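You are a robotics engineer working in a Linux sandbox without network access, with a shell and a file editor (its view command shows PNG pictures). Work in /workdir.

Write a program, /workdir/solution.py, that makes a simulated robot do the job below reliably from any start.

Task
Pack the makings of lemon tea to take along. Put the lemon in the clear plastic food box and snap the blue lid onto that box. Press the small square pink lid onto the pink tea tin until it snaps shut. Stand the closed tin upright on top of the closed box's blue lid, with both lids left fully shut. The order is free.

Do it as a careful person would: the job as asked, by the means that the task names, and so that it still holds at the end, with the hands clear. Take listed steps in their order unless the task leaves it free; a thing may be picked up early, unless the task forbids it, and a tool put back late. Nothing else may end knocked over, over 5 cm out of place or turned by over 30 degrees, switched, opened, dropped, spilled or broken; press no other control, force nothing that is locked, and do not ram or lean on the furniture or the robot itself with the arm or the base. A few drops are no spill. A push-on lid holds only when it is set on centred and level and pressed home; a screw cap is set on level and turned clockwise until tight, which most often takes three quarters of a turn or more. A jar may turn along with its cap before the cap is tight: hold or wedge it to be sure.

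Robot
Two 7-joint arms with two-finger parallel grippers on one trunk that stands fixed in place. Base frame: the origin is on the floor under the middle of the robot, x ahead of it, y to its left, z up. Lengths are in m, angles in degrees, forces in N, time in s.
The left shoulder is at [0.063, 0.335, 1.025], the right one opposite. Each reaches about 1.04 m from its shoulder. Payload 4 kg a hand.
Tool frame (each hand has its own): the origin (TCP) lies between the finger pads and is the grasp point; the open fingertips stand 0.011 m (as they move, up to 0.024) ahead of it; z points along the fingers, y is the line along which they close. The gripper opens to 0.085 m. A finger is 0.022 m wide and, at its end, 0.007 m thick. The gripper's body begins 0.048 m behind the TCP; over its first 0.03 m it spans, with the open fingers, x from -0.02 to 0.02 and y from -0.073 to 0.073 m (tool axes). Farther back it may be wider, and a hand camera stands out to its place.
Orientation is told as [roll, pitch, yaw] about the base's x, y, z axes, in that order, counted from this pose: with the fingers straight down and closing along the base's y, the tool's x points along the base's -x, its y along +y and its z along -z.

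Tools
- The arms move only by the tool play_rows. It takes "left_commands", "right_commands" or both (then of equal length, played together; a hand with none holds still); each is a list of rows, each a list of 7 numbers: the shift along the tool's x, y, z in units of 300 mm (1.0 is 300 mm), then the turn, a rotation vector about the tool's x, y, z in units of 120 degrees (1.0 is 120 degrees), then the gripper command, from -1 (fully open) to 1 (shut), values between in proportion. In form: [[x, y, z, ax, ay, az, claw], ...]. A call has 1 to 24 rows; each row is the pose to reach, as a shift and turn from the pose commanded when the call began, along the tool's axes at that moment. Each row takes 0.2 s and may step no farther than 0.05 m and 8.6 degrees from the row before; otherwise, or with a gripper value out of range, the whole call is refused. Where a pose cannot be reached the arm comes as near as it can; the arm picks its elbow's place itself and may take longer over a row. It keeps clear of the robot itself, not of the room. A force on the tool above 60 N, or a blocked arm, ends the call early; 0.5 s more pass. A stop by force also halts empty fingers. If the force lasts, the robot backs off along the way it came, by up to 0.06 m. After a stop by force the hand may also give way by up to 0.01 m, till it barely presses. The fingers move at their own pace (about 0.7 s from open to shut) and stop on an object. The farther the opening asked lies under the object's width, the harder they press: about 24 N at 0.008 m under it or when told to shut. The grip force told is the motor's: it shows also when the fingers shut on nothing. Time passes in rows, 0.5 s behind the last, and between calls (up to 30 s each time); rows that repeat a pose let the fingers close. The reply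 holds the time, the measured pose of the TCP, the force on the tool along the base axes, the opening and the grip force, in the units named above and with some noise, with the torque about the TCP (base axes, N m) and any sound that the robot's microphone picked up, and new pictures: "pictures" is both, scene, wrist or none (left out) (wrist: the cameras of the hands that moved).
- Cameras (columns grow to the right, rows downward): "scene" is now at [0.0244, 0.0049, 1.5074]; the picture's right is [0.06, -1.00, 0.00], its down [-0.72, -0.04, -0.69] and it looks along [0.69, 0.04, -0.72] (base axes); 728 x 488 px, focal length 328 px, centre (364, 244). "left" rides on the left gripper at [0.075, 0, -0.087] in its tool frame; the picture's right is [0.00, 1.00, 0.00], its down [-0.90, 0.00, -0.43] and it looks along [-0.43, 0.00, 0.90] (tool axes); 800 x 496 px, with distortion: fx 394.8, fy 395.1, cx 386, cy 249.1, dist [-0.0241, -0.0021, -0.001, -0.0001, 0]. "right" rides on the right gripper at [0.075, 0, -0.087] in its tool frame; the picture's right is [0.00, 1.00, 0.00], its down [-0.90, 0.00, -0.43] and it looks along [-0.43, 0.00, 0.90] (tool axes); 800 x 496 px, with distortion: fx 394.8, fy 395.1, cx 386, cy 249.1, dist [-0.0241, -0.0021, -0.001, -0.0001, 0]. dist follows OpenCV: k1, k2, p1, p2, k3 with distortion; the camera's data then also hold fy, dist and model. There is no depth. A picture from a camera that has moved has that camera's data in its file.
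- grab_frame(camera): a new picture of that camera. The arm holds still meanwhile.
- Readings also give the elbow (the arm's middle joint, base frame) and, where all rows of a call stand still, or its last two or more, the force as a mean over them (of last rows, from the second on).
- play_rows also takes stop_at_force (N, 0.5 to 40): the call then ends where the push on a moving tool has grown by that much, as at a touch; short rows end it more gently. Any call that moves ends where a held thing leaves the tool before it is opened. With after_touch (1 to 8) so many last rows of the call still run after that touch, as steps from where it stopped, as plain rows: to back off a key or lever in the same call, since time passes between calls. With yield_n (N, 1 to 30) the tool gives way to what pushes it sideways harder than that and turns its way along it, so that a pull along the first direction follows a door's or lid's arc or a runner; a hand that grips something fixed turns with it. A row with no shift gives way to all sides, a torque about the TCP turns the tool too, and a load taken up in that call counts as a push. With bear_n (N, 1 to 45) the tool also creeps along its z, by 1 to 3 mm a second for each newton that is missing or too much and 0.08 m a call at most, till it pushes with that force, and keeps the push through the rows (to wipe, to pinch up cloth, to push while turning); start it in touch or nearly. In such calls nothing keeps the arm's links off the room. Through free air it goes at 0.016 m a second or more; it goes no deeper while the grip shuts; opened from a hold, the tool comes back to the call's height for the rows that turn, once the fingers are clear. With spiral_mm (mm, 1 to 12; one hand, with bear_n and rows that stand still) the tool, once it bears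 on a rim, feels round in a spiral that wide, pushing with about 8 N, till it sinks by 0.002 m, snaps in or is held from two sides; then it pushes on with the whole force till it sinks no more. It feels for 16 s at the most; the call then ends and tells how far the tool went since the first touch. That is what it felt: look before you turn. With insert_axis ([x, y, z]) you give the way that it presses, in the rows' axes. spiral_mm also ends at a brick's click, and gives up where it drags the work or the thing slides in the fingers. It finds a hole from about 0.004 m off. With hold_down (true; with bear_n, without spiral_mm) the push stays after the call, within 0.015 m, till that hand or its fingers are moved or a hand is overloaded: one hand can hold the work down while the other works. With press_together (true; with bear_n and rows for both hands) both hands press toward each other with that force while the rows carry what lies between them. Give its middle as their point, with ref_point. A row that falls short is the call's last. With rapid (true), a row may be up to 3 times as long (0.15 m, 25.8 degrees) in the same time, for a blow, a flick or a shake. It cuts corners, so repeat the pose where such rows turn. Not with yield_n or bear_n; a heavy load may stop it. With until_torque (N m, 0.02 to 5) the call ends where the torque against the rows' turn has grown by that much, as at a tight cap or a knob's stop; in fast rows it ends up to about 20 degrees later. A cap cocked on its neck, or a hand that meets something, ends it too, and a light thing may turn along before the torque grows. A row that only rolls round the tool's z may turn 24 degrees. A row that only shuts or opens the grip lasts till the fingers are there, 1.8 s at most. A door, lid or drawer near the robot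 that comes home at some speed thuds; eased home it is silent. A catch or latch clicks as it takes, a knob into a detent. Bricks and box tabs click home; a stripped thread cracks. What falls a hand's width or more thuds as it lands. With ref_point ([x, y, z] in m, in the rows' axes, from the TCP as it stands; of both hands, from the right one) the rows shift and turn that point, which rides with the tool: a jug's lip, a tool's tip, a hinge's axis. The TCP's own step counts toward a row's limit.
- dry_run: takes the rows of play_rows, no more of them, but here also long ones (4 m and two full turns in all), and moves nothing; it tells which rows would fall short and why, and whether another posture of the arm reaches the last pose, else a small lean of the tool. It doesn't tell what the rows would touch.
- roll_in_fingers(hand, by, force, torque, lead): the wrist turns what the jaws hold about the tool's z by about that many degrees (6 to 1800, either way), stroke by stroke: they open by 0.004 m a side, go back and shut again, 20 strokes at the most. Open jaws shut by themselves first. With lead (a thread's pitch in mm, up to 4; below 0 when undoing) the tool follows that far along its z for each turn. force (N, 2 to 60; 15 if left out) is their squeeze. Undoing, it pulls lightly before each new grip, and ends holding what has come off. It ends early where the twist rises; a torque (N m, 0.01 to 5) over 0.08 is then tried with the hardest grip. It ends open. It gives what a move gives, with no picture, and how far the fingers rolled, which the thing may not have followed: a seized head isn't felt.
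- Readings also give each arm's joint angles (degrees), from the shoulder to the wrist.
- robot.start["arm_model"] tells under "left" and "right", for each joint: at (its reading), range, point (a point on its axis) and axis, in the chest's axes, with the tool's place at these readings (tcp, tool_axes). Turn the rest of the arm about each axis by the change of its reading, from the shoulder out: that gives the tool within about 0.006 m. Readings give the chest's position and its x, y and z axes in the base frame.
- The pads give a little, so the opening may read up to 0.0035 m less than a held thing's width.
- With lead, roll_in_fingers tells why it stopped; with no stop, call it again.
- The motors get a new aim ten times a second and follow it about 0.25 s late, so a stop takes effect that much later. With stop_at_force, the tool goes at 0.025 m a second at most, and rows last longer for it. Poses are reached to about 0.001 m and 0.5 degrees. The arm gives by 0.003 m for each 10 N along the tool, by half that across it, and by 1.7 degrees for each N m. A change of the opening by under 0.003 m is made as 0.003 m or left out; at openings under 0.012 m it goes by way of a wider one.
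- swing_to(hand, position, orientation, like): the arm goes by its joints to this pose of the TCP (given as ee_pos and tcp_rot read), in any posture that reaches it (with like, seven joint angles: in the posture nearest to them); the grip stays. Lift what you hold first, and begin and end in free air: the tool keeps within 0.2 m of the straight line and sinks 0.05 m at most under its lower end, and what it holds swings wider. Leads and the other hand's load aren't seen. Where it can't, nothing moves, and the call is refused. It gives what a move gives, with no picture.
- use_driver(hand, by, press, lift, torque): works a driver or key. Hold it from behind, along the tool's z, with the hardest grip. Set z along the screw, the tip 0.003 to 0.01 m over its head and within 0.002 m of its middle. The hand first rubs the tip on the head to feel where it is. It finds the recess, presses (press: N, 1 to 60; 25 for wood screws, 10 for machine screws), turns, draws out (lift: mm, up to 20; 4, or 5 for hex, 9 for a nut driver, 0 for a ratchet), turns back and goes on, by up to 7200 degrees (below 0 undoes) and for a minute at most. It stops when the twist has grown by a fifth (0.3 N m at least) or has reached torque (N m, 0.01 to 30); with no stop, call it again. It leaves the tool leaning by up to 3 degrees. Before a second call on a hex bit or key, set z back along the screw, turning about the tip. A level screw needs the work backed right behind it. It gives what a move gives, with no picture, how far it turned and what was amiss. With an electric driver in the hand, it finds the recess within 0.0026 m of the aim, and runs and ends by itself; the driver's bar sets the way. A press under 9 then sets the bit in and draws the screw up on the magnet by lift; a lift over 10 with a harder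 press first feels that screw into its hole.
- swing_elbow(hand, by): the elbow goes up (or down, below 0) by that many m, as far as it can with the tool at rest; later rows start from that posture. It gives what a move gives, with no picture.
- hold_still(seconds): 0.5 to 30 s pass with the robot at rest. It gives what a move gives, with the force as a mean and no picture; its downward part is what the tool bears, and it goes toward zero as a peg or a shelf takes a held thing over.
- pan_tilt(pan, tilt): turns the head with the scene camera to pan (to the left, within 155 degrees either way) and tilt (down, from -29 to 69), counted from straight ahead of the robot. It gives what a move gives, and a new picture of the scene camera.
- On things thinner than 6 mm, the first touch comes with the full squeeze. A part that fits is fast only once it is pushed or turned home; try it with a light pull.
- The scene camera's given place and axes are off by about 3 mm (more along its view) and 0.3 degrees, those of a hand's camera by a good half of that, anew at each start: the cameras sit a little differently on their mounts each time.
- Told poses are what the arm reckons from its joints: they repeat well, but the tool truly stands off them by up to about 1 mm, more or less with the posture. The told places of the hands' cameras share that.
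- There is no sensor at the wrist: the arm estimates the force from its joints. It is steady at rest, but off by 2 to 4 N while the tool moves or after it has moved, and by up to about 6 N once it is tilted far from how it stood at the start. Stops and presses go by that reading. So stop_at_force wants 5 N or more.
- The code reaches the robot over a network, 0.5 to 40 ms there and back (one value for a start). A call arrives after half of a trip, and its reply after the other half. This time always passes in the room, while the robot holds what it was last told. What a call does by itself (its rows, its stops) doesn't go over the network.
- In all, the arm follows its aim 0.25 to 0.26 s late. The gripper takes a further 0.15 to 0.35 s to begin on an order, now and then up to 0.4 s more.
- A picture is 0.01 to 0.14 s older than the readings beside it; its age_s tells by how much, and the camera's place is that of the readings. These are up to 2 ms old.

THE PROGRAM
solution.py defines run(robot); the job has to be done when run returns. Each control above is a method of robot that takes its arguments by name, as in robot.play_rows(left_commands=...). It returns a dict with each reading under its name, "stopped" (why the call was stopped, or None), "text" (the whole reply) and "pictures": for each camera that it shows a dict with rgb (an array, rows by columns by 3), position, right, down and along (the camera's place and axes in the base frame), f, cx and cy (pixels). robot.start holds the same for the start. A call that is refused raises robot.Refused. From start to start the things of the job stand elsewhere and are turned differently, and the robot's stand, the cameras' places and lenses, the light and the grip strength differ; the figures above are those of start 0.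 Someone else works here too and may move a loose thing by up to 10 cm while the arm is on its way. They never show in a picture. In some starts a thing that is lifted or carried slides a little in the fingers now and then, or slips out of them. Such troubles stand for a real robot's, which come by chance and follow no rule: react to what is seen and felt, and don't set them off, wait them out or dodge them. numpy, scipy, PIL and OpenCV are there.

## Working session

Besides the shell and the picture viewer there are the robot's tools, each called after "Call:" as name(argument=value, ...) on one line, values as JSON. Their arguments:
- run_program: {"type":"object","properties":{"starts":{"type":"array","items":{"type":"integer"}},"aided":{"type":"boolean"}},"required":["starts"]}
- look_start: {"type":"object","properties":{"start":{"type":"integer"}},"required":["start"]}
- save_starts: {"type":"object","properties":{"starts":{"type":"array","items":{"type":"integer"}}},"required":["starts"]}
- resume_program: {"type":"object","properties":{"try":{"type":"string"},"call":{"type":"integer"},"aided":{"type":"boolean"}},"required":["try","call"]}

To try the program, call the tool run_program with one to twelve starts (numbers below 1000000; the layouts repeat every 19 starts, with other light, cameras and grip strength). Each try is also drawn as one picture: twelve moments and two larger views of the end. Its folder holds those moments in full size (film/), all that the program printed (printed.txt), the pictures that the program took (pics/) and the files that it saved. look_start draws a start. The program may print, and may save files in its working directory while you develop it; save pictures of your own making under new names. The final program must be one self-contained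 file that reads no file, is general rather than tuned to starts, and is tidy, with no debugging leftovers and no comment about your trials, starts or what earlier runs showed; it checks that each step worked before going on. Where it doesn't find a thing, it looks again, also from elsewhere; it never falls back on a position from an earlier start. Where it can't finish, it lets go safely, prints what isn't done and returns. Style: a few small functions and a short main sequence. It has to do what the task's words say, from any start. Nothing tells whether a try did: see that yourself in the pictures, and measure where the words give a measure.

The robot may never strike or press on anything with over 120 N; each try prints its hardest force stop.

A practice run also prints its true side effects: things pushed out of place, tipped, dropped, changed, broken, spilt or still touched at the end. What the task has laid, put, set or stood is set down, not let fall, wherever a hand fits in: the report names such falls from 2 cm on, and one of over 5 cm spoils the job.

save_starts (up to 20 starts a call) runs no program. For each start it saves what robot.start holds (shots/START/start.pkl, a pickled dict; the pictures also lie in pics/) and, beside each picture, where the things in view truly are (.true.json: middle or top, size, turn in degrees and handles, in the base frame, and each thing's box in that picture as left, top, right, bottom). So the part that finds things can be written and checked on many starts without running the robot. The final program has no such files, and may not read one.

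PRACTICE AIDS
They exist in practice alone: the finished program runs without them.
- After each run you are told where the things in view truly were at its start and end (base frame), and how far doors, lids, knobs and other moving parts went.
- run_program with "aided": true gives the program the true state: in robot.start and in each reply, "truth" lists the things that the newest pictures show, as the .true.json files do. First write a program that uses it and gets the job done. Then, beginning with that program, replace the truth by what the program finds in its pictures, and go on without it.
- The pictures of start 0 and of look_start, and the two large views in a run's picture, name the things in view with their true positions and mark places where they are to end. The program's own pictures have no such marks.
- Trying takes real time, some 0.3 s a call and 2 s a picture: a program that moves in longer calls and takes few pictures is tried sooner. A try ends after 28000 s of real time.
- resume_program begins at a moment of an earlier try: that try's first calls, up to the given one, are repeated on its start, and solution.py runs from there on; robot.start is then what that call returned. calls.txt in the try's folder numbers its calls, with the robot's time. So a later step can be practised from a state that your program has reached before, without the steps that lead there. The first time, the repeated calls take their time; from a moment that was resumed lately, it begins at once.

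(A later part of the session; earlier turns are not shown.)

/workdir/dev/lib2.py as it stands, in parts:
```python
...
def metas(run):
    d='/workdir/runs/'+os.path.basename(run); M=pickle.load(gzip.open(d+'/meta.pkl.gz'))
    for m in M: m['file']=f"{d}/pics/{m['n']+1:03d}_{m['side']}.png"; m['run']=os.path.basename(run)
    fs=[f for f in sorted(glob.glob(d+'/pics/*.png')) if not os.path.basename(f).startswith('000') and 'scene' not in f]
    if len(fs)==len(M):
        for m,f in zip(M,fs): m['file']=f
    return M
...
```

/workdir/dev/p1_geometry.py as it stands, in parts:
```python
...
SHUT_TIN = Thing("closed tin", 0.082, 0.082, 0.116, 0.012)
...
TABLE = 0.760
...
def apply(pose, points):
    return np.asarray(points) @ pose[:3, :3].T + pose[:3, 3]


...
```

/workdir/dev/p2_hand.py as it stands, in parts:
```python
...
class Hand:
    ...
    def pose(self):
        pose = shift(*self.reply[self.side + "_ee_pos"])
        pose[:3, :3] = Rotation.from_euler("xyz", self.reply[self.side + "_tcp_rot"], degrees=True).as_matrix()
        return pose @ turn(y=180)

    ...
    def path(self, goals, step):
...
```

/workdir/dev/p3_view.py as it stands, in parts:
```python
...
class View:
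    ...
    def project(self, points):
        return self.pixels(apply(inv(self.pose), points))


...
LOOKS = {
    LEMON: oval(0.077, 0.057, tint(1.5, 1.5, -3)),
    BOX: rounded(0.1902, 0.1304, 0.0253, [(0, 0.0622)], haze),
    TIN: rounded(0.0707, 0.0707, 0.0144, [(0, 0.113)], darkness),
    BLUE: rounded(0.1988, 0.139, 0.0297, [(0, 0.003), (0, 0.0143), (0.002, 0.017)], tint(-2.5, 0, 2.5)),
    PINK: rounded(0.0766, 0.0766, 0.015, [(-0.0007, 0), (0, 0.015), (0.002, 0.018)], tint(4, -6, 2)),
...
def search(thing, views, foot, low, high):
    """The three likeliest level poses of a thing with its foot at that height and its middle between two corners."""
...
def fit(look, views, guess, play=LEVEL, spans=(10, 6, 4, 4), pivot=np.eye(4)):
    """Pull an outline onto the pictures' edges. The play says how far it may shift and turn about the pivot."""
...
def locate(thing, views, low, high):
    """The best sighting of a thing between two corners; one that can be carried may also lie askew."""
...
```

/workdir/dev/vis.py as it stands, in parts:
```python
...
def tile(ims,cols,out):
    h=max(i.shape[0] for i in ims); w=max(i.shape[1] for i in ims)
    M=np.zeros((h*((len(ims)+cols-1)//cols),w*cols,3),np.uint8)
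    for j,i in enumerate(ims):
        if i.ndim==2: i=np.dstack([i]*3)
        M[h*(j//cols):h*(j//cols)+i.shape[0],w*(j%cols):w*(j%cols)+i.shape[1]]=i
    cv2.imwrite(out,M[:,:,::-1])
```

```bash
cd /workdir && cat dev/p5_main.py dev/spy.py dev/lib2.py
```

```text
# ---------------------------------------------------------------- finding things

# Where the left and the right hand go to look over the table: x, their y, pitch.
OUTLOOKS = [(0.60, (0.32, -0.08), 30), (0.72, (0.15, -0.25), 40), (0.58, (0.60, -0.45), 22)]


def park(hand):
    rest = shift(0.5, np.copysign(0.55, hand.shoulder[1]), 1.05) @ pointing(0, 20)
    if apart(hand.aim, rest) > 0.01:
        hand.travel(rest)


def face_outward(hand):
    """Turn the wrist a quarter of the way toward having the camera on the hand's far side."""
    model = hand.robot.start["arm_model"][hand.side]
    way = np.sign(model["at"][6] * model["axis"][6][2])
    hand.move(shift(0.5, hand.shoulder[1], 1.1) @ pointing(90 * way))


def loose_things(poses):
    return ([SHUT_TIN] if SHUT_TIN in poses else [TIN, PINK]) + ([SHUT_BOX] if SHUT_BOX in poses else [BOX, BLUE, LEMON])


def is_covered(thing, poses):
    """Whether a lid now lies over the place where the thing was last seen."""
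    lid = {TIN: PINK, BOX: BLUE, LEMON: BLUE}.get(thing)
    return (thing in poses and lid in poses and poses[lid][2, 3] > TABLE + 0.01
            and np.linalg.norm((poses[lid] - poses[thing])[:2, 3]) < (lid.length + thing.width) / 2)


def survey(hands):
    """Look over the table with both hands, from further places as long as something is missing."""
    poses = hands[0].poses
    missing = loose_things(poses)
    for x, ys, pitch in OUTLOOKS:
        views = []
        for hand, y in sorted(zip(hands, ys), key=lambda pair: pair[0].aim[2, 3]):
            hand.asked = OPEN
            hand.travel(shift(x, y, 1.15) @ pointing(0, pitch))
            views.append(hand.look())
        found = {thing: locate(thing, views, (0.55, -0.65), (1.05, 0.8)) for thing in missing}
        poses.update({thing: found[thing].pose for thing in missing if found[thing].support > 0.5})
        missing = [thing for thing in missing if found[thing].support <= 0.5 and not is_covered(thing, poses)]
        if not missing:
            break
    return missing


def around(pose):
    return pose[:2, 3] - 0.13, pose[:2, 3] + 0.13


def track(hand, thing, view):
    """Update a thing's pose from a view of the place where it was; false if it isn't about there."""
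    old = hand.poses[thing]
    sighting = fit(LOOKS[thing], [view], old)
    if sighting.support < 0.85 * sighting.seen:
        elsewhere = locate(thing, [view], *around(old))
        if elsewhere.support > max(sighting.support + 0.1, 0.4):
            sighting = elsewhere
    if sighting.support > max(0.5 * sighting.seen, 0.2):
        hand.poses[thing] = sighting.pose
        return True
    return False


def inspect(hand, thing):
    """Measure a thing from overhead, following it if it has been moved."""
    for _ in range(3):
        old, hand.asked = hand.poses[thing], OPEN
        hand.travel(overhead(hand, thing))
        sighting = locate(thing, [hand.look()], *around(old))
        if sighting.support < 0.4:
            break
        hand.poses[thing] = sighting.pose
        if apart(old, sighting.pose) < 0.03 and sighting.support > 0.6:
            return
    raise Setback(f"the {thing.name} is not where it was")


# ---------------------------------------------------------------- handling things

def pick_up(hand, step):
    thing, planned = step.thing, hand.poses[step.thing]
    _, grip = choose_grip([hand], step)
    hand.asked = step.wide
    hand.travel(planned @ shift(z=0.055 if thing is LEMON else 0.04) @ grip)
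    if not track(hand, thing, hand.look()) or mismatch(planned, hand.poses[thing]) > 0.012:
        raise Setback(f"the {thing.name} has moved")
    goal = hand.poses[thing] @ grip
    hand.move(hand.poses[thing] @ inv(planned) @ hand.aim, goal, step=0.005, feel=7)
    if apart(hand.pose, goal) < 0.006:
        hand.grip(step.tight)
        if abs(hand.opening - (RIDGE if thing is BLUE else thing.width)) < 0.005:
            hand.load, hand.load_pose, hand.load_width = thing, inv(hand.pose) @ hand.poses[thing], hand.opening
            return
        hand.grip(step.wide)
    raise Setback(f"the fingers missed the {thing.name}")


def carry(hand, step):
    """Bring the load over its base, looking at both afresh on the way; gives the seat to put it on."""
    def above(seat):
        return at_height(seat, TABLE + step.base.height + 0.022) @ inv(hand.load_pose)

    goal, old = above(choose_seat(hand, step)), hand.poses[step.base]
    hand.travel(lookout(hand, step.base, goal) if step.result else goal)
    if not track(hand, step.base, hand.look()) and share_in_view(hand, step.base, [hand.aim])[0] > 0.45:
        raise Setback(f"the {step.base.name} is not where it was")
    if mismatch(old, hand.poses[step.base]) < 0.003:
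        hand.poses[step.base] = blend(old, hand.poses[step.base], 0.5)
    seat = choose_seat(hand, step)
    if mismatch(hand.aim, above(seat)) > 0.01:
        hand.travel(above(seat))
    return seat


def release(hand, step):
    hand.poses[step.thing], hand.load = hand.pose @ hand.load_pose, None
    hand.grip(step.loose)
    hand.move(shift(z=0.03) @ hand.aim, step=0.015)


def set_down(hand, step, place):
    """Lower the load until it is felt to rest on its place, and let go."""
    tool = place @ inv(hand.load_pose)
    hand.move(shift(z=0.022) @ tool, step=0.015)
    if not hand.move(shift(z=-0.012) @ tool, step=0.003, feel=6):
        raise Setback(f"there is nothing under the {step.thing.name}")
    release(hand, step)


def hook_on(hand, step, seat):
    """Hook one corner of the tilted lid over the rim, draw it up against the rim, then level and lower it."""
    toward_shoulder = apply(inv(seat), hand.shoulder)[:2]
    gripped_at = inv(hand.load_pose)[:2, 3]
    sx, sy = np.sign(np.where(np.abs(gripped_at) > 0.04, gripped_at, toward_shoulder))
    corner = shift(sx * step.base.length / 2, sy * step.base.width / 2)
    tilt = corner @ turn(*np.degrees((-sy * 0.009 / step.base.width, sx * 0.009 / step.base.length))) @ inv(corner)
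    rim = step.base.height - step.height

    def tool(outward, z, attitude=np.eye(4)):
        return seat @ shift(sx * outward, sy * outward, z) @ attitude @ inv(hand.load_pose)

    hand.move(tool(0.004, rim + 0.012, tilt), step=0.006)
    hand.look()
    hand.move(tool(0.004, rim + 0.007, tilt), tool(0.004, rim - 0.006, tilt), tool(-0.002, rim - 0.006, tilt),
              tool(-0.002, rim - 0.006), step=0.002, feel=10)
    hand.move(tool(-0.001, rim - 0.007), tool(-0.001, -0.004), step=0.002, feel=6)
    hand.look()


def put_on(hand, step):
    for _ in range(3):
        hook_on(hand, step, carry(hand, step))
        if is_seated(step, hand.pose @ hand.load_pose, hand.poses):
            break
    release(hand, step)


def press_shut(hand, step):
    """Press on the middle of the seated lid with shut fingers, harder and harder, until it snaps."""
    lid, poses = step.thing, hand.poses
    middle = shift(*apply(poses[lid], (0, 0, PANEL[lid])))
    tools = [tips_at((0, 0, 0), pointing(hand.bearing(middle) + twist, pitch), 0)
             for twist, pitch in product((-60, -30, 0, 30, 60), PITCHES)]
    tool = middle @ cheapest([(effort(hand, middle, tool, 0, hand.obstacles(lid, step.base, LEMON)), tool)
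                              for tool in tools], f"the {lid.name} is out of reach")
    hand.grip(0)
    hand.travel(shift(z=0.015) @ tool)
    if not hand.move(shift(z=-0.008) @ tool, step=0.002, feel=6) or apart(hand.pose, tool) > 0.0035:
        raise Setback(f"the {lid.name} does not sit on the {step.base.name}")
    touch, first_force = hand.aim, hand.force
    while not hand.heard_snap and np.linalg.norm(hand.force) < 50 and apart(hand.pose, tool) < 0.025:
        harder = shift(*0.0006 * (hand.force - first_force)[:2], -0.004) @ hand.aim
        hand.play([blend(hand.aim, harder, 0.5), harder])
        if hand.reply["stopped"] or apart(hand.aim, touch) > 0.07:
            break
    hand.move(touch, shift(z=0.03) @ tool, step=0.01)
    if not hand.heard_snap:
        raise Setback(f"the {lid.name} did not snap shut")
    poses[step.result] = at_height(poses[lid], TABLE)
    for thing in set(poses) - set(loose_things(poses)):
        del poses[thing]


# ---------------------------------------------------------------- the job

def attempt(hands, step):
    hand, _ = choose_grip(hands, step)
    for other in hands:
        if other is not hand:
            park(other)
    if step.result and not is_covered(step.base, hand.poses):
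        inspect(hand, step.base)
    inspect(hand, step.thing)
    if not is_seated(step, hand.poses[step.thing], hand.poses):
        hand.heard_snap = False
        pick_up(hand, step)
        if step.result:
            put_on(hand, step)
        else:
            set_down(hand, step, carry(hand, step))
        inspect(hand, step.thing)
        if not is_seated(step, hand.poses[step.thing], hand.poses):
            raise Setback(f"the {step.thing.name} did not stay in its place")
    if step.result:
        press_shut(hand, step)


def put_back(hands, step):
    for hand in hands:
        if hand.load:
            hand.travel(shift(z=0.03) @ hand.poses[hand.load] @ inv(hand.load_pose))
            set_down(hand, step, hand.poses[hand.load])


def achieve(hands, step):
    """Carry a step out, taking stock and starting anew after each setback; tells whether it was done."""
    for hand in hands:
        hand.heard_snap = False
    for _ in range(7):
        try:
            put_back(hands, step)
            lost = [thing.name for thing in survey(hands) if thing in (step.thing, step.base)]
            if lost:
                print("Cannot find the", " and the ".join(lost))
                return False
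            attempt(hands, step)
            return True
        except (Setback, hands[0].robot.Refused) as setback:
            print("Setback:", setback)
    return False


def run(robot):
    poses = {}
    hands = [Hand(robot, side, poses) for side in SHOULDER]
    for hand in hands:
        face_outward(hand)
    tin_shut = achieve(hands, SHUT_THE_TIN)
    packed = achieve(hands, PACK_THE_LEMON)
    box_shut = packed and achieve(hands, SHUT_THE_BOX)
    stacked = tin_shut and box_shut and achieve(hands, STACK_THE_TIN)
    for hand in hands:
        park(hand)
    print(tin_shut, packed, box_shut, stacked)


# ================= development logging
import pickle, time, traceback
LOG=open('log.txt','w')
def log(*a): print(*a,file=LOG,flush=True)
def fmt(p): return f"{np.round(p[:3,3],4).tolist()} yaw {yaw_of(p):.1f} tilt {tilt_of(p):.1f}"
class Spy:
    def __init__(s,r):
        s.r=r; s.start=r.start; s.Refused=r.Refused; s.n=0; s.raw={}; s.eat(r.start); s.meta=[]
    def eat(s,r):
        for x in r.get('truth') or []:
            if 'centre' not in x: continue
            n={'lemon':LEMON,'food box':BOX,'tea tin':TIN}.get(x['name'])
            if x['name']=='lid': n=BLUE if max(x['size'])>0.15 else PINK
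            if n:
                raw=(x['centre'],x.get('yaw'),x.get('tilt'),x['foot_top_z'])
                if s.raw.get(n.name)!=raw: log('      TRUE',n.name,*raw)
                s.raw[n.name]=raw
    def call(s,k,kw): return getattr(s.r,k)(**kw)
    def __getattr__(s,k):
        def f(**kw):
            r=s.call(k,kw); s.n+=1
            if k=='play_rows':
                h='left' if 'left_commands' in kw else 'right'
                ex=[l[:150].replace('the force on the tool changed by as much as was asked; the commanded pose now lies on the row','FORCE')[:110] for l in r['text'].split('\n') if not l.startswith(('left_','right_','chest','head p','time','left j','right j'))]
                log(f"  {s.n} t{r['time_s']} {h[0]} n{len(kw[h+'_commands'])}",r[h+'_ee_pos'],r[h+'_tcp_rot'],'F',r[h+'_contact_force'],'op',r[h+'_opening'],*ex)
            else: log(f'  {s.n}',k,kw,*[l for l in r['text'].split('\n') if 'heard' in l])
            s.eat(r); return r
        return f
def _wrap(name,show):
    f=globals()[name]
    def g(*a,**k):
        t0=time.process_time(); r=f(*a,**k); log(name.upper(),show(r,*a),f'({time.process_time()-t0:.2f}s)'); return r
    globals()[name]=g
_wrap('locate',lambda r,t,*a:f'{t.name} {fmt(r.pose)} {r.support:.2f}/{r.seen:.2f}')
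_wrap('choose_grip',lambda r,hs,st:f'{st.thing.name} {r[0].side} {fmt(hs[0].poses[st.thing]@r[1])}')
_wrap('is_seated',lambda r,st,p,P:f'{st.thing.name} {r} {fmt(inv(P[st.base]@shift(z=st.height))@p)}')
_wrap('lookout',lambda r,h,b,g:f'{np.round((r-g)[:3,3],3)} {share_in_view(h,b,[r])}')
_fit=fit; FITS=[]
def fit(*a,**k):
    r=_fit(*a,**k); FITS.append(r); return r
_track=track
def track(h,t,v):
    FITS.clear(); old=h.poses[t]; r=_track(h,t,v); log('TRACK',t.name,r,f'{FITS[0].support:.2f}/{FITS[0].seen:.2f}',fmt(h.poses[t]),'d',np.round((h.poses[t]-old)[:3,3]*1000,1)); return r
_look=Hand.look
def _l(h):
    lp=h.load_pose; FITS.clear(); v=_look(h); R=h.robot
    if h.load in SLIDE:
        a=h.pose@lp; b=h.pose@h.load_pose; log('HELD',h.load.name,f'{FITS[-1].support:.2f}/{FITS[-1].seen:.2f}',np.round((b-a)[:3,3]*1000,1),np.round(rotvec(inv(a)@b),1),fmt(b))
    elif FITS: log('FINGERS',h.side,round(FITS[0].support,2),np.round(h.fingers.pose[:3,3]*1000,1))
    R.meta.append(dict(n=R.n,side=h.side,truth=dict(R.raw),cam=v.pose,blind=np.packbits(v.blind),poses={t.name:p for t,p in h.poses.items()},tool=h.pose,load=h.load and h.load.name,load_pose=lp,opening=h.opening))
    return v
Hand.look=_l
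_init=Setback.__init__
def _i(s,*a): log('SETBACK',*a); _init(s,*a)
Setback.__init__=_i
_run=run
def run(robot):
    import gzip
    R=Spy(robot)
    try: _run(R)
    finally: pickle.dump(R.meta,gzip.open('meta.pkl.gz','wb'))
import sys,types,pickle,os,gzip,glob,time
import numpy as np, cv2
src=''.join(open(f'/workdir/dev/{p}.py').read() for p in ('p1_geometry','p3_view','p2_hand','p4_plan','p5_main'))
S=types.ModuleType('S'); exec(compile(src,'S','exec'),S.__dict__)
globals().update({k:v for k,v in S.__dict__.items() if not k.startswith('__')})
from dev.vis import load,tile
BYNAME={t.name:t for t in vars(S).values() if isinstance(t,Thing)}
np.set_printoptions(precision=2,suppress=True,linewidth=200)
def metas(run):
    d='/workdir/runs/'+os.path.basename(run); M=pickle.load(gzip.open(d+'/meta.pkl.gz'))
    for m in M: m['file']=f"{d}/pics/{m['n']+1:03d}_{m['side']}.png"; m['run']=os.path.basename(run)
    fs=[f for f in sorted(glob.glob(d+'/pics/*.png')) if not os.path.basename(f).startswith('000') and 'scene' not in f]
    if len(fs)==len(M):
        for m,f in zip(M,fs): m['file']=f
    return M
def allmetas(pat): return [m for d in sorted(glob.glob('/workdir/runs/'+pat)) if os.path.exists(d+'/meta.pkl.gz') for m in metas(d)]
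def fakehand(m,v):
    h=Hand.__new__(Hand); h.side=m['side']; h.reply={h.side+'_opening':m['opening']}; h.lens=v; h.mount=inv(m['tool'])@v.pose
    h.fingers=Sighting(np.eye(4),1,1); h.load=BYNAME.get(m['load']); h.load_pose=m['load_pose']; return h
def V(m,with_load=True):
    v=View(load(m['file'])); v.pose=m['cam']@m.get('E',np.eye(4)); v.blind=fakehand(m,v).blind_spots(with_load); return v
def old(): return pickle.load(open('/workdir/pics/ds_00789.pkl','rb'))
def tagged(R,*tags): return [m for ms in R.values() for m in ms if m['tag'] in tags]
def tpose(m,t):
    t={SHUT_BOX:BOX,SHUT_TIN:TIN}.get(t,t)
    c,yaw,tilt,ft=m['truth'][t.name]; z=c[2]-t.height/2
    if abs(z-0.76)<0.0012: z=0.76
    return shift(c[0],c[1],z)@turn(z=yaw)
def draw(v,look,pose,size=500,gain=1.0,m=25):
    pts,n,out,st,seen=edges(look,v,look.colour(v.rgb),pose,3); pts,out,st=pts[seen],out[seen],st[seen]; uv=v.project(apply(pose,pts))
    if len(uv)==0: return np.zeros((10,10,3),np.uint8)
    lo=np.maximum(uv.min(0)-m,0).astype(int); hi=(uv.max(0)+m).astype(int)
    im=np.clip(v.rgb*gain,0,255).astype(np.uint8); im[v.blind&(np.indices(v.blind.shape).sum(0)%8==0)]=(0,0,255)
    im=im[lo[1]:hi[1],lo[0]:hi[0]]; sc=size/max(im.shape[:2]); im=cv2.resize(im,None,fx=sc,fy=sc,interpolation=cv2.INTER_CUBIC)
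    for u,o,s in zip(uv,out,st): cv2.circle(im,tuple(((u-lo+.5)*sc).astype(int).tolist()),1,(0,255,0) if abs(o)<2 and s>.5 else (255,0,0),-1)
    return im
def err(t,p,q,tool=None):
    d=p[:3,3]-q[:3,3]
    if tool is not None: d=turn(z=-yaw_of(tool))[:3,:3]@d
    s=90 if t.length==t.width else 180
    return np.r_[d*1000,(yaw_of(p)-yaw_of(q)+s/2)%s-s/2,tilt_of(p)]
```

```bash
cd /workdir && ls runs | tail -15; grep -v "^  [0-9]" runs/011_start22/log.txt | cut -c1-170 | sed -n 1,110p
```

```text
009_start9
010_start0
010_start7
011_start10
011_start12
011_start17
011_start2
011_start20
011_start22
011_start23
011_start25
011_start28
011_start5
011_start7
011_start8
      TRUE lemon [0.828, 0.506, 0.788] 97.0 0 [0.76, 0.817]
      TRUE food box [0.703, -0.026, 0.791] -118.0 0 [0.76, 0.823]
      TRUE tea tin [0.72, 0.189, 0.816] -100.0 0 [0.76, 0.873]
      TRUE blue lid [0.72, -0.3, 0.768] -90.0 0 [0.76, 0.777]
      TRUE pink lid [0.7, 0.3, 0.769] -90.0 0 [0.76, 0.778]
FINGERS right 1.0 [-0.6 -0.1 -2.4]
FINGERS left 0.99 [-1.   0.9 -5.8]
LOCATE tea tin [0.7189, 0.1896, 0.76] yaw 80.3 tilt 0.0 0.99/1.00 (0.56s)
LOCATE pink lid [0.6993, 0.2983, 0.76] yaw 0.5 tilt 0.0 0.91/1.00 (0.27s)
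LOCATE food box [0.7014, -0.0253, 0.76] yaw 62.1 tilt 0.0 1.00/1.00 (1.60s)
LOCATE blue lid [0.7192, -0.2991, 0.76] yaw 90.0 tilt 0.0 1.00/1.00 (0.82s)
LOCATE lemon [0.8264, 0.5074, 0.76] yaw 89.6 tilt 0.0 0.90/1.00 (0.36s)
CHOOSE_GRIP pink lid left [0.6993, 0.2983, 0.7737] yaw 90.5 tilt 0.0 (0.03s)
LOCATE tea tin [0.7192, 0.1876, 0.76] yaw 80.0 tilt 0.0 0.91/1.00 (0.08s)
LOCATE pink lid [0.6988, 0.2979, 0.76] yaw -0.2 tilt 0.0 0.97/1.00 (0.07s)
IS_SEATED pink lid False [0.1051, 0.0394, -0.099] yaw -80.1 tilt 0.0 (0.00s)
CHOOSE_GRIP pink lid left [0.6988, 0.2979, 0.7737] yaw 89.8 tilt 0.0 (0.03s)
TRACK pink lid True 0.97/1.00 [0.6998, 0.2977, 0.76] yaw -0.1 tilt 0.0 d [ 1.1 -0.2  0. ]
LOOKOUT [-0.03  0.09  0.  ] [0.79166667] (0.11s)
      TRUE pink lid [0.69, 0.278, 0.904] 170.0 0 [0.895, 0.913]
HELD pink lid 0.74/0.76 [0.6 0.3 0.5] [0.3 0.  0. ] [0.6891, 0.2773, 0.8952] yaw -100.1 tilt 0.4
LOCATE tea tin [0.7188, 0.1869, 0.76] yaw 80.2 tilt 0.0 0.53/0.83 (0.07s)
TRACK tea tin True 0.51/0.83 [0.7188, 0.1867, 0.76] yaw 80.1 tilt 0.0 d [-0.4 -0.9  0. ]
      TRUE pink lid [0.72, 0.188, 0.903] 170.0 0 [0.893, 0.912]
      TRUE pink lid [0.715, 0.195, 0.902] 170.0 10 [0.883, 0.921]
HELD pink lid 0.63/0.76 [-0.   0.1  0.1] [ 0.3 -0.  -0. ] [0.7153, 0.1925, 0.8936] yaw -100.6 tilt 10.3
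      TRUE tea tin [0.721, 0.186, 0.816] -100.0 0 [0.76, 0.873]
      TRUE pink lid [0.721, 0.185, 0.876] 170.0 1 [0.866, 0.885]
      TRUE tea tin [0.72, 0.186, 0.817] -100.0 0 [0.76, 0.873]
      TRUE pink lid [0.721, 0.186, 0.869] 170.0 0 [0.859, 0.878]
HELD pink lid 0.69/0.76 [ 0.1  0.  -0.1] [-0.2  0.  -0. ] [0.7201, 0.1855, 0.8598] yaw -100.1 tilt 0.1
IS_SEATED pink lid True [-0.0014, -0.0014, 0.0008] yaw 179.9 tilt 0.1 (0.00s)
      TRUE tea tin [0.721, 0.186, 0.816] -100.0 0 [0.76, 0.873]
      TRUE pink lid [0.721, 0.187, 0.868] 170.0 0 [0.859, 0.877]
LOCATE pink lid [0.7197, 0.185, 0.859] yaw 80.0 tilt 0.0 1.00/1.00 (0.13s)
IS_SEATED pink lid True [-0.002, -0.0011, 0.0] yaw -0.1 tilt 0.0 (0.00s)
      TRUE pink lid [0.721, 0.186, 0.868] 170.0 0 [0.859, 0.877]
      TRUE pink lid [0.721, 0.186, 0.867] 170.0 0 [0.858, 0.876]
LOCATE closed tin [0.72, 0.1882, 0.76] yaw 79.8 tilt 0.0 1.00/1.00 (0.25s)
LOCATE food box [0.7014, -0.0254, 0.76] yaw 62.0 tilt 0.0 1.00/1.00 (1.39s)
LOCATE blue lid [0.7191, -0.299, 0.76] yaw 90.0 tilt 0.0 1.00/1.00 (0.80s)
LOCATE lemon [0.8266, 0.5078, 0.76] yaw 89.7 tilt 0.0 0.91/1.00 (0.38s)
CHOOSE_GRIP lemon left [0.8241, 0.507, 0.7939] yaw 92.9 tilt 25.2 (0.04s)
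LOCATE lemon [0.8268, 0.5076, 0.76] yaw 95.5 tilt 0.0 0.91/1.00 (0.07s)
IS_SEATED lemon False [0.5296, 0.139, -0.004] yaw 33.4 tilt 0.0 (0.00s)
CHOOSE_GRIP lemon left [0.8245, 0.5065, 0.7939] yaw 98.8 tilt 25.2 (0.04s)
LOCATE lemon [0.8273, 0.5091, 0.76] yaw 92.3 tilt 0.0 0.70/1.00 (0.08s)
TRACK lemon True 0.69/1.00 [0.8273, 0.509, 0.76] yaw 92.1 tilt 0.0 d [0.5 1.5 0. ]
      TRUE lemon [0.697, -0.025, 0.874] -8.0 0 [0.845, 0.902]
LOCATE food box [0.7023, -0.0268, 0.76] yaw 62.0 tilt 0.0 0.48/0.57 (0.29s)
TRACK food box True 0.48/0.57 [0.7023, -0.0268, 0.76] yaw 62.0 tilt 0.0 d [ 0.9 -1.4  0. ]
      TRUE lemon [0.698, -0.024, 0.814] -8.0 0 [0.785, 0.843]
      TRUE lemon [0.699, -0.024, 0.793] -7.0 3 [0.762, 0.823]
      TRUE lemon [0.698, -0.025, 0.793] -6.0 1 [0.764, 0.821]
      TRUE lemon [0.698, -0.026, 0.792] -6.0 0 [0.764, 0.821]
LOCATE lemon [0.7004, -0.0282, 0.76] yaw 175.6 tilt 0.0 0.57/1.00 (0.08s)
LOCATE lemon [0.7004, -0.0283, 0.76] yaw 175.8 tilt 0.0 0.57/1.00 (0.09s)
LOCATE lemon [0.7004, -0.0283, 0.76] yaw 175.8 tilt 0.0 0.57/1.00 (0.09s)
SETBACK the lemon is not where it was
LOCATE closed tin [0.7202, 0.1885, 0.76] yaw 79.9 tilt 0.0 1.00/1.00 (0.26s)
LOCATE food box [0.7015, -0.0252, 0.76] yaw 62.0 tilt 0.0 1.00/1.00 (1.47s)
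LOCATE blue lid [0.7192, -0.2988, 0.76] yaw 90.0 tilt 0.0 1.00/1.00 (0.82s)
LOCATE lemon [0.6986, -0.0269, 0.76] yaw 170.1 tilt 0.0 0.95/1.00 (0.39s)
CHOOSE_GRIP lemon right [0.6978, -0.0267, 0.7944] yaw -9.9 tilt 8.0 (0.22s)
LOCATE lemon [0.7008, -0.0256, 0.76] yaw 169.0 tilt 0.0 0.54/1.00 (0.08s)
LOCATE lemon [0.7015, -0.0251, 0.76] yaw 168.9 tilt 0.0 0.54/1.00 (0.09s)
LOCATE lemon [0.7013, -0.0253, 0.76] yaw 168.9 tilt 0.0 0.55/1.00 (0.08s)
SETBACK the lemon is not where it was
LOCATE closed tin [0.7199, 0.1884, 0.76] yaw 79.8 tilt 0.0 1.00/1.00 (0.25s)
LOCATE food box [0.7014, -0.0253, 0.76] yaw 62.1 tilt 0.0 1.00/1.00 (1.41s)
LOCATE blue lid [0.7191, -0.2991, 0.76] yaw 90.1 tilt 0.0 1.00/1.00 (0.83s)
LOCATE lemon [0.6987, -0.0268, 0.76] yaw 170.0 tilt 0.0 0.94/1.00 (0.40s)
CHOOSE_GRIP lemon right [0.6978, -0.0266, 0.7944] yaw -10.0 tilt 8.0 (0.22s)
LOCATE lemon [0.7011, -0.0255, 0.76] yaw 169.1 tilt 0.0 0.56/1.00 (0.10s)
LOCATE lemon [0.7014, -0.0253, 0.76] yaw 168.6 tilt 0.0 0.56/1.00 (0.09s)
LOCATE lemon [0.7015, -0.0252, 0.76] yaw 168.7 tilt 0.0 0.56/1.00 (0.09s)
SETBACK the lemon is not where it was
LOCATE closed tin [0.7199, 0.1879, 0.76] yaw 79.9 tilt 0.0 1.00/1.00 (0.26s)
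LOCATE food box [0.7013, -0.0253, 0.76] yaw 62.1 tilt 0.0 1.00/1.00 (1.51s)
LOCATE blue lid [0.7192, -0.2993, 0.76] yaw 90.0 tilt 0.0 1.00/1.00 (0.84s)
LOCATE lemon [0.6988, -0.0268, 0.76] yaw 169.9 tilt 0.0 0.95/1.00 (0.41s)
CHOOSE_GRIP lemon right [0.698, -0.0267, 0.7944] yaw -10.1 tilt 8.0 (0.26s)
LOCATE lemon [0.7012, -0.0256, 0.76] yaw 169.1 tilt 0.0 0.56/1.00 (0.08s)
LOCATE lemon [0.7014, -0.0255, 0.76] yaw 168.5 tilt 0.0 0.54/1.00 (0.09s)
LOCATE lemon [0.7014, -0.0254, 0.76] yaw 168.6 tilt 0.0 0.56/1.00 (0.09s)
SETBACK the lemon is not where it was
LOCATE closed tin [0.7201, 0.1885, 0.76] yaw 79.9 tilt 0.0 1.00/1.00 (0.25s)
LOCATE food box [0.7015, -0.0252, 0.76] yaw 62.1 tilt 0.0 1.00/1.00 (1.45s)
LOCATE blue lid [0.7191, -0.299, 0.76] yaw 90.0 tilt 0.0 1.00/1.00 (0.79s)
LOCATE lemon [0.6988, -0.0266, 0.76] yaw 170.4 tilt 0.0 0.95/1.00 (0.37s)
CHOOSE_GRIP lemon right [0.6979, -0.0264, 0.7944] yaw -9.6 tilt 8.0 (0.22s)
LOCATE lemon [0.701, -0.0256, 0.76] yaw 169.3 tilt 0.0 0.59/1.00 (0.08s)
LOCATE lemon [0.7013, -0.0254, 0.76] yaw 168.8 tilt 0.0 0.54/1.00 (0.09s)
LOCATE lemon [0.7012, -0.0253, 0.76] yaw 169.0 tilt 0.0 0.56/1.00 (0.08s)
SETBACK the lemon is not where it was
LOCATE closed tin [0.7202, 0.1883, 0.76] yaw 79.9 tilt 0.0 1.00/1.00 (0.25s)
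LOCATE food box [0.7016, -0.0254, 0.76] yaw 62.0 tilt 0.0 1.00/1.00 (1.40s)
LOCATE blue lid [0.7193, -0.2996, 0.76] yaw 90.0 tilt 0.0 1.00/1.00 (0.77s)
LOCATE lemon [0.6989, -0.0272, 0.76] yaw 170.0 tilt 0.0 0.93/1.00 (0.37s)
CHOOSE_GRIP lemon right [0.698, -0.0271, 0.7944] yaw -10.0 tilt 8.0 (0.21s)
LOCATE lemon [0.7013, -0.0254, 0.76] yaw 168.9 tilt 0.0 0.54/1.00 (0.08s)
LOCATE lemon [0.7011, -0.0253, 0.76] yaw 168.8 tilt 0.0 0.55/1.00 (0.09s)
LOCATE lemon [0.7012, -0.0254, 0.76] yaw 168.9 tilt 0.0 0.55/1.00 (0.09s)
SETBACK the lemon is not where it was
LOCATE closed tin [0.7199, 0.1879, 0.76] yaw 80.0 tilt 0.0 1.00/1.00 (0.24s)
LOCATE food box [0.7013, -0.0252, 0.76] yaw 62.1 tilt 0.0 1.00/1.00 (1.47s)
LOCATE blue lid [0.7187, -0.2988, 0.76] yaw 90.0 tilt 0.0 1.00/1.00 (0.84s)
LOCATE lemon [0.6988, -0.0264, 0.76] yaw 170.4 tilt 0.0 0.95/1.00 (0.37s)
CHOOSE_GRIP lemon right [0.6979, -0.0263, 0.7944] yaw -9.6 tilt 8.0 (0.24s)
LOCATE lemon [0.7011, -0.0254, 0.76] yaw 169.2 tilt 0.0 0.57/1.00 (0.08s)
```

```bash
cd /workdir && grep -v "^  [0-9]" runs/011_start8/log.txt | cut -c1-170 | sed -n 50,150p
```

```text
TRACK food box True 0.57/0.62 [0.7465, -0.0503, 0.76] yaw 85.4 tilt 0.0 d [-0.1  1.   0. ]
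      TRUE lemon [0.75, -0.052, 0.814] 177.0 1 [0.785, 0.843]
      TRUE lemon [0.751, -0.052, 0.793] 177.0 1 [0.764, 0.821]
      TRUE lemon [0.751, -0.052, 0.792] 177.0 0 [0.764, 0.821]
LOCATE lemon [0.7481, -0.0514, 0.76] yaw 170.5 tilt 0.0 0.64/1.00 (0.08s)
IS_SEATED lemon True [-0.0004, -0.0016, -0.004] yaw 84.9 tilt 0.0 (0.00s)
LOCATE closed tin [0.7503, 0.1678, 0.76] yaw -3.1 tilt 0.0 1.00/1.00 (0.25s)
LOCATE food box [0.7469, -0.0514, 0.76] yaw 85.8 tilt 0.0 1.00/1.00 (1.39s)
LOCATE blue lid [0.7218, -0.3028, 0.76] yaw 90.1 tilt 0.0 1.00/1.00 (0.80s)
LOCATE lemon [0.7488, -0.0534, 0.76] yaw 179.1 tilt 0.0 1.00/1.00 (0.39s)
CHOOSE_GRIP blue lid right [0.7295, -0.3968, 0.7978] yaw 0.1 tilt 8.0 (0.02s)
LOCATE food box [0.7472, -0.0512, 0.76] yaw 85.6 tilt 0.0 0.94/1.00 (0.28s)
LOCATE blue lid [0.7215, -0.3013, 0.76] yaw 90.1 tilt 0.0 1.00/1.00 (0.22s)
IS_SEATED blue lid False [-0.2513, 0.0064, -0.054] yaw 4.5 tilt 0.0 (0.00s)
CHOOSE_GRIP blue lid right [0.7291, -0.3953, 0.7978] yaw 0.1 tilt 8.0 (0.01s)
TRACK blue lid True 0.50/0.53 [0.7213, -0.3012, 0.76] yaw 90.1 tilt 0.0 d [-0.1  0.1  0. ]
      TRUE blue lid [0.72, -0.301, 0.768] -90.0 0 [0.76, 0.777]
LOOKOUT [-0.03  0.06  0.  ] [0.54166667] (0.12s)
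      TRUE lemon [0.751, -0.039, 0.793] 179.0 1 [0.763, 0.822]
      TRUE food box [0.746, -0.037, 0.791] 84.0 0 [0.76, 0.823]
      TRUE blue lid [0.714, 0.009, 0.841] -93.0 6 [0.822, 0.86]
      TRUE lemon [0.751, -0.04, 0.792] 179.0 0 [0.764, 0.821]
HELD blue lid 0.27/0.32 [-2.2 -0.2 -0.1] [-0.2  0.1  1. ] [0.7144, 0.0096, 0.844] yaw 86.5 tilt 0.2
TRACK food box True 0.49/0.51 [0.7477, -0.0393, 0.76] yaw 84.2 tilt 0.0 d [ 0.5 11.9  0. ]
      TRUE lemon [0.751, -0.039, 0.792] 179.0 0 [0.764, 0.821]
      TRUE blue lid [0.747, -0.04, 0.842] -96.0 6 [0.823, 0.86]
      TRUE blue lid [0.743, -0.044, 0.841] -96.0 5 [0.822, 0.859]
HELD blue lid 0.28/0.32 [0.2 0.1 0.2] [-1.1 -0.3  0.1] [0.7434, -0.0429, 0.8439] yaw 84.5 tilt 5.6
      TRUE lemon [0.748, -0.028, 0.792] -179.0 25 [0.747, 0.837]
      TRUE food box [0.75, -0.037, 0.791] 84.0 0 [0.76, 0.823]
      TRUE blue lid [0.75, -0.037, 0.823] -96.0 1 [0.813, 0.833]
      TRUE blue lid [0.75, -0.037, 0.823] -96.0 0 [0.814, 0.831]
HELD blue lid 0.31/0.33 [0.9 0.2 0.3] [-0.9 -0.3 -0.4] [0.7502, -0.0373, 0.8161] yaw 84.0 tilt 1.0
IS_SEATED blue lid True [0.0022, -0.0023, 0.0021] yaw -0.3 tilt 1.0 (0.00s)
LOCATE blue lid [0.7512, -0.0377, 0.814] yaw 83.9 tilt 0.0 1.00/1.00 (0.44s)
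IS_SEATED blue lid True [0.0019, -0.0033, 0.0] yaw -0.3 tilt 0.0 (0.00s)
      TRUE blue lid [0.75, -0.037, 0.822] -96.0 0 [0.814, 0.831]
      TRUE blue lid [0.751, -0.037, 0.822] -96.0 0 [0.814, 0.831]
      TRUE lemon [0.749, -0.028, 0.792] -179.0 25 [0.747, 0.837]
      TRUE lemon [0.749, -0.027, 0.792] -179.0 25 [0.747, 0.837]
      TRUE blue lid [0.75, -0.037, 0.821] -96.0 0 [0.813, 0.83]
      TRUE lemon [0.749, -0.028, 0.792] -179.0 25 [0.747, 0.837]
LOCATE closed tin [0.7982, -0.2722, 0.6931] yaw 64.5 tilt 65.9 0.87/1.00 (0.84s)
LOCATE closed box [0.7515, -0.0386, 0.76] yaw 83.8 tilt 0.0 1.00/1.00 (0.80s)
SETBACK the closed tin is out of reach
LOCATE closed tin [0.7859, -0.2598, 0.7171] yaw 78.9 tilt 66.3 0.84/1.00 (0.85s)
LOCATE closed box [0.7515, -0.0386, 0.76] yaw 83.8 tilt 0.0 1.00/1.00 (0.78s)
SETBACK the closed tin is out of reach
LOCATE closed tin [0.7859, -0.2566, 0.7179] yaw 78.1 tilt 66.1 0.87/1.00 (0.81s)
LOCATE closed box [0.7515, -0.0383, 0.76] yaw 83.9 tilt 0.0 1.00/1.00 (0.80s)
SETBACK the closed tin is out of reach
LOCATE closed tin [0.7639, -0.2321, 0.7614] yaw 63.7 tilt 66.6 0.88/1.00 (0.78s)
LOCATE closed box [0.7515, -0.0383, 0.76] yaw 83.8 tilt 0.0 1.00/1.00 (0.77s)
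SETBACK the closed tin is out of reach
LOCATE closed tin [0.7784, -0.2572, 0.7315] yaw 77.0 tilt 66.4 0.82/1.00 (0.79s)
LOCATE closed box [0.7515, -0.0385, 0.76] yaw 83.8 tilt 0.0 1.00/1.00 (0.80s)
SETBACK the closed tin is out of reach
LOCATE closed tin [0.778, 0.2623, 0.837] yaw 122.6 tilt 76.0 0.81/1.00 (0.78s)
LOCATE closed box [0.7517, -0.0386, 0.76] yaw 83.8 tilt 0.0 1.00/1.00 (0.75s)
CHOOSE_GRIP closed tin left [0.7514, 0.1628, 0.8636] yaw -92.9 tilt 33.4 (0.06s)
LOCATE closed tin [0.7496, 0.1683, 0.76] yaw -3.5 tilt 0.0 0.99/1.00 (0.07s)
LOCATE closed tin [0.7499, 0.1682, 0.76] yaw -3.4 tilt 0.0 0.99/1.00 (0.06s)
IS_SEATED closed tin False [0.2054, 0.024, -0.066] yaw -87.3 tilt 0.0 (0.00s)
CHOOSE_GRIP closed tin left [0.7509, 0.1681, 0.8657] yaw -3.4 tilt 25.0 (0.01s)
TRACK closed tin True 1.00/1.00 [0.7496, 0.1685, 0.76] yaw -3.4 tilt 0.0 d [-0.3  0.3  0. ]
      TRUE tea tin [0.75, 0.168, 0.817] 86.0 0 [0.76, 0.873]
      TRUE pink lid [0.75, 0.168, 0.867] -94.0 0 [0.858, 0.876]
      TRUE tea tin [0.752, -0.039, 0.909] 69.0 0 [0.852, 0.966]
      TRUE pink lid [0.752, -0.039, 0.96] -111.0 0 [0.951, 0.969]
      TRUE pink lid [0.752, -0.039, 0.96] -111.0 0 [0.95, 0.969]
HELD closed tin 0.45/0.51 [ 0.4 -0.3  0.2] [ 0.   0.1 -0. ] [0.752, -0.0395, 0.8525] yaw -21.1 tilt 0.2
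TRACK closed box True 0.31/0.31 [0.7506, -0.0369, 0.76] yaw 83.6 tilt 0.0 d [-1.1  1.7  0. ]
      TRUE tea tin [0.751, -0.038, 0.905] 69.0 0 [0.848, 0.961]
      TRUE pink lid [0.751, -0.038, 0.955] -111.0 0 [0.946, 0.964]
      TRUE tea tin [0.751, -0.038, 0.883] 68.0 0 [0.826, 0.939]
      TRUE pink lid [0.751, -0.038, 0.933] -112.0 0 [0.924, 0.942]
      TRUE tea tin [0.751, -0.038, 0.882] 68.0 0 [0.826, 0.939]
LOCATE closed tin [0.7508, -0.0386, 0.826] yaw 69.0 tilt 0.0 0.91/1.00 (0.14s)
IS_SEATED closed tin True [-0.0009, 0.0002, 0.0] yaw -14.7 tilt 0.0 (0.00s)
```

```bash
cd /workdir && cat dev/vis.py | head -40; cat > /tmp/a.py <<'E'
import sys; sys.path.insert(0,'/workdir')
from dev.lib2 import *
M=metas('011_start8')
for i,m in enumerate(M): print(i,m['n'],m['side'],m['tool'][:3,3],m['load'])
E
python /tmp/a.py
```

```text
import numpy as np, cv2, pickle, json
def load(png):
    d=json.load(open(png[:-4]+'.json')); d={k:(np.array(v) if isinstance(v,list) else v) for k,v in d.items()}
    d['rgb']=cv2.imread(png)[:,:,::-1].copy(); return d
def project(pic,P):
    d=np.asarray(P)-pic['position']; z=d@pic['along']; x=d@pic['right']/z; y=d@pic['down']/z
    k1,k2,p1,p2,k3=pic.get('dist',np.zeros(5)); r=x*x+y*y; g=1+r*(k1+r*(k2+r*k3))
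    return np.stack([(x*g+2*p1*x*y+p2*(r+2*x*x))*pic['f']+pic['cx'],(y*g+p1*(r+2*y*y)+2*p2*x*y)*pic.get('fy',pic['f'])+pic['cy']],-1)
def ortho(pic,c,yaw,z,half,res):
    a=np.arange(-half[0],half[0],res); b=np.arange(-half[1],half[1],res)
    U,V=np.meshgrid(a,b); cs,sn=np.cos(np.radians(yaw)),np.sin(np.radians(yaw))
    P=np.stack([c[0]+cs*U-sn*V,c[1]+sn*U+cs*V,np.full_like(U,z)],-1)
    uv=project(pic,P).astype(np.float32)
    return cv2.remap(pic['rgb'],uv[...,0],uv[...,1],cv2.INTER_CUBIC)
def rrect(L,W,r,n=8):
    pts=[]
    for k,(sx,sy) in enumerate([(1,1),(-1,1),(-1,-1),(1,-1)]):
        for a in np.linspace(0,np.pi/2,n)+k*np.pi/2: pts.append([sx*(L/2-r)+r*np.cos(a),sy*(W/2-r)+r*np.sin(a)])
    return np.array(pts)
def place(pts,c,yaw,z):
    cs,sn=np.cos(np.radians(yaw)),np.sin(np.radians(yaw))
    return np.c_[c[0]+cs*pts[:,0]-sn*pts[:,1],c[1]+sn*pts[:,0]+cs*pts[:,1],np.full(len(pts),z)]
def crop(pic,loops,sc=4,m=15,off=0.5,size=None):
    uv=[project(pic,l) for l in loops]; a=np.vstack(uv); lo=np.maximum(a.min(0)-m,0).astype(int); hi=(a.max(0)+m).astype(int)
    im=pic['rgb'][lo[1]:hi[1],lo[0]:hi[0]]
    if size: sc=size/max(im.shape[:2])
    im=cv2.resize(im,None,fx=sc,fy=sc,interpolation=cv2.INTER_CUBIC)
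    for u in uv: cv2.polylines(im,[(((u-lo+off)*sc-0.5)*16).astype(np.int32)],True,(0,255,0),1,cv2.LINE_AA,4)
    return im
def tile(ims,cols,out):
    h=max(i.shape[0] for i in ims); w=max(i.shape[1] for i in ims)
    M=np.zeros((h*((len(ims)+cols-1)//cols),w*cols,3),np.uint8)
    for j,i in enumerate(ims):
        if i.ndim==2: i=np.dstack([i]*3)
        M[h*(j//cols):h*(j//cols)+i.shape[0],w*(j%cols):w*(j%cols)+i.shape[1]]=i
    cv2.imwrite(out,M[:,:,::-1])
0 4 left [0.6  0.32 1.15] None
1 6 right [ 0.6  -0.08  1.15] None
2 9 left [0.69 0.18 0.96] None
3 11 left [0.65 0.3  0.93] None
4 13 left [0.7  0.3  0.82] None
5 17 left [0.72 0.26 0.91] pink lid
6 20 left [0.74 0.18 0.91] pink lid
7 23 left [0.75 0.17 0.87] pink lid
8 27 left [0.7  0.18 0.96] None
9 38 left [0.6  0.32 1.15] None
10 40 right [ 0.6  -0.08  1.15] None
11 43 left [0.74 0.36 0.93] None
12 45 left [0.8  0.36 0.85] None
13 49 left [ 0.74 -0.05  0.88] lemon
14 55 left [ 0.71 -0.03  0.93] None
15 57 left [0.6  0.32 1.15] None
16 59 right [ 0.6  -0.08  1.15] None
17 62 right [ 0.71 -0.07  0.95] None
18 64 right [ 0.67 -0.31  0.93] None
19 66 right [ 0.73 -0.39  0.84] None
20 70 right [ 0.72 -0.08  0.88] blue lid
21 73 right [ 0.74 -0.14  0.88] blue lid
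22 76 right [ 0.75 -0.13  0.85] blue lid
23 80 right [ 0.71 -0.06  1.  ] None
24 94 right [ 0.6  -0.08  1.15] None
25 96 left [0.6  0.32 1.15] None
26 98 right [ 0.6  -0.08  1.15] None
27 100 left [0.6  0.32 1.15] None
28 102 right [ 0.6  -0.08  1.15] None
29 104 left [0.6  0.32 1.15] None
30 106 right [ 0.6  -0.08  1.15] None
31 108 left [0.6  0.32 1.15] None
32 110 right [ 0.6  -0.08  1.15] None
33 112 left [0.6  0.32 1.15] None
34 114 right [ 0.6  -0.08  1.15] None
35 116 left [0.6  0.32 1.15] None
36 119 left [0.69 0.16 0.95] None
37 121 left [0.7  0.18 0.96] None
38 123 left [0.75 0.17 0.91] None
39 127 left [ 0.75 -0.04  0.96] closed tin
40 133 left [ 0.72 -0.02  1.02] None
```

```bash
cd /workdir && cat > /tmp/a.py <<'E'
import sys; sys.path.insert(0,'/workdir')
from dev.lib2 import *
M=metas('011_start8')
vs=[V(M[24]),V(M[25])]
for h in (0,0.066):
    for p in search(SHUT_TIN,vs,TABLE+h,(0.55,-0.65),(1.05,0.8)):
        s=fit(LOOKS[SHUT_TIN],vs,p); print(h,p[:3,3],s.pose[:3,3],s.support,s.seen)
r=locate(SHUT_TIN,vs,(0.55,-0.65),(1.05,0.8)); print(r)
ims=[]
for v in vs:
    im=v.rgb.astype(np.uint8).copy(); im[v.blind&(np.indices(v.blind.shape).sum(0)%8==0)]=(0,0,255)
    for u in v.project(apply(r.pose,LOOKS[SHUT_TIN].rings.reshape(-1,3))): cv2.circle(im,tuple(u.astype(int).tolist()),1,(0,255,0),-1)
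    ims.append(im)
tile(ims,2,'/workdir/pics/a.png')
E
python /tmp/a.py
```

```text
0 [ 0.82 -0.23  0.76] [ 0.81 -0.24  0.76] 0.26875 1.0
0 [ 0.85 -0.27  0.76] [ 0.86 -0.27  0.76] 0.27344019468873737 1.0
0 [ 0.85 -0.23  0.76] [ 0.87 -0.24  0.76] 0.2975262334570289 1.0
0.066 [0.73 0.19 0.83] [0.72 0.19 0.83] 0.4125 1.0
0.066 [0.73 0.13 0.83] [0.72 0.12 0.83] 0.40056067500263454 1.0
0.066 [ 0.78 -0.21  0.83] [ 0.78 -0.22  0.83] 0.25154353100806476 1.0
Sighting(pose=array([[ 0.33, -0.25,  0.91,  0.8 ],
       [ 0.7 ,  0.72, -0.06, -0.27],
       [-0.64,  0.65,  0.41,  0.69],
       [ 0.  ,  0.  ,  0.  ,  1.  ]]), support=np.float64(0.86875), seen=np.float64(1.0))
```

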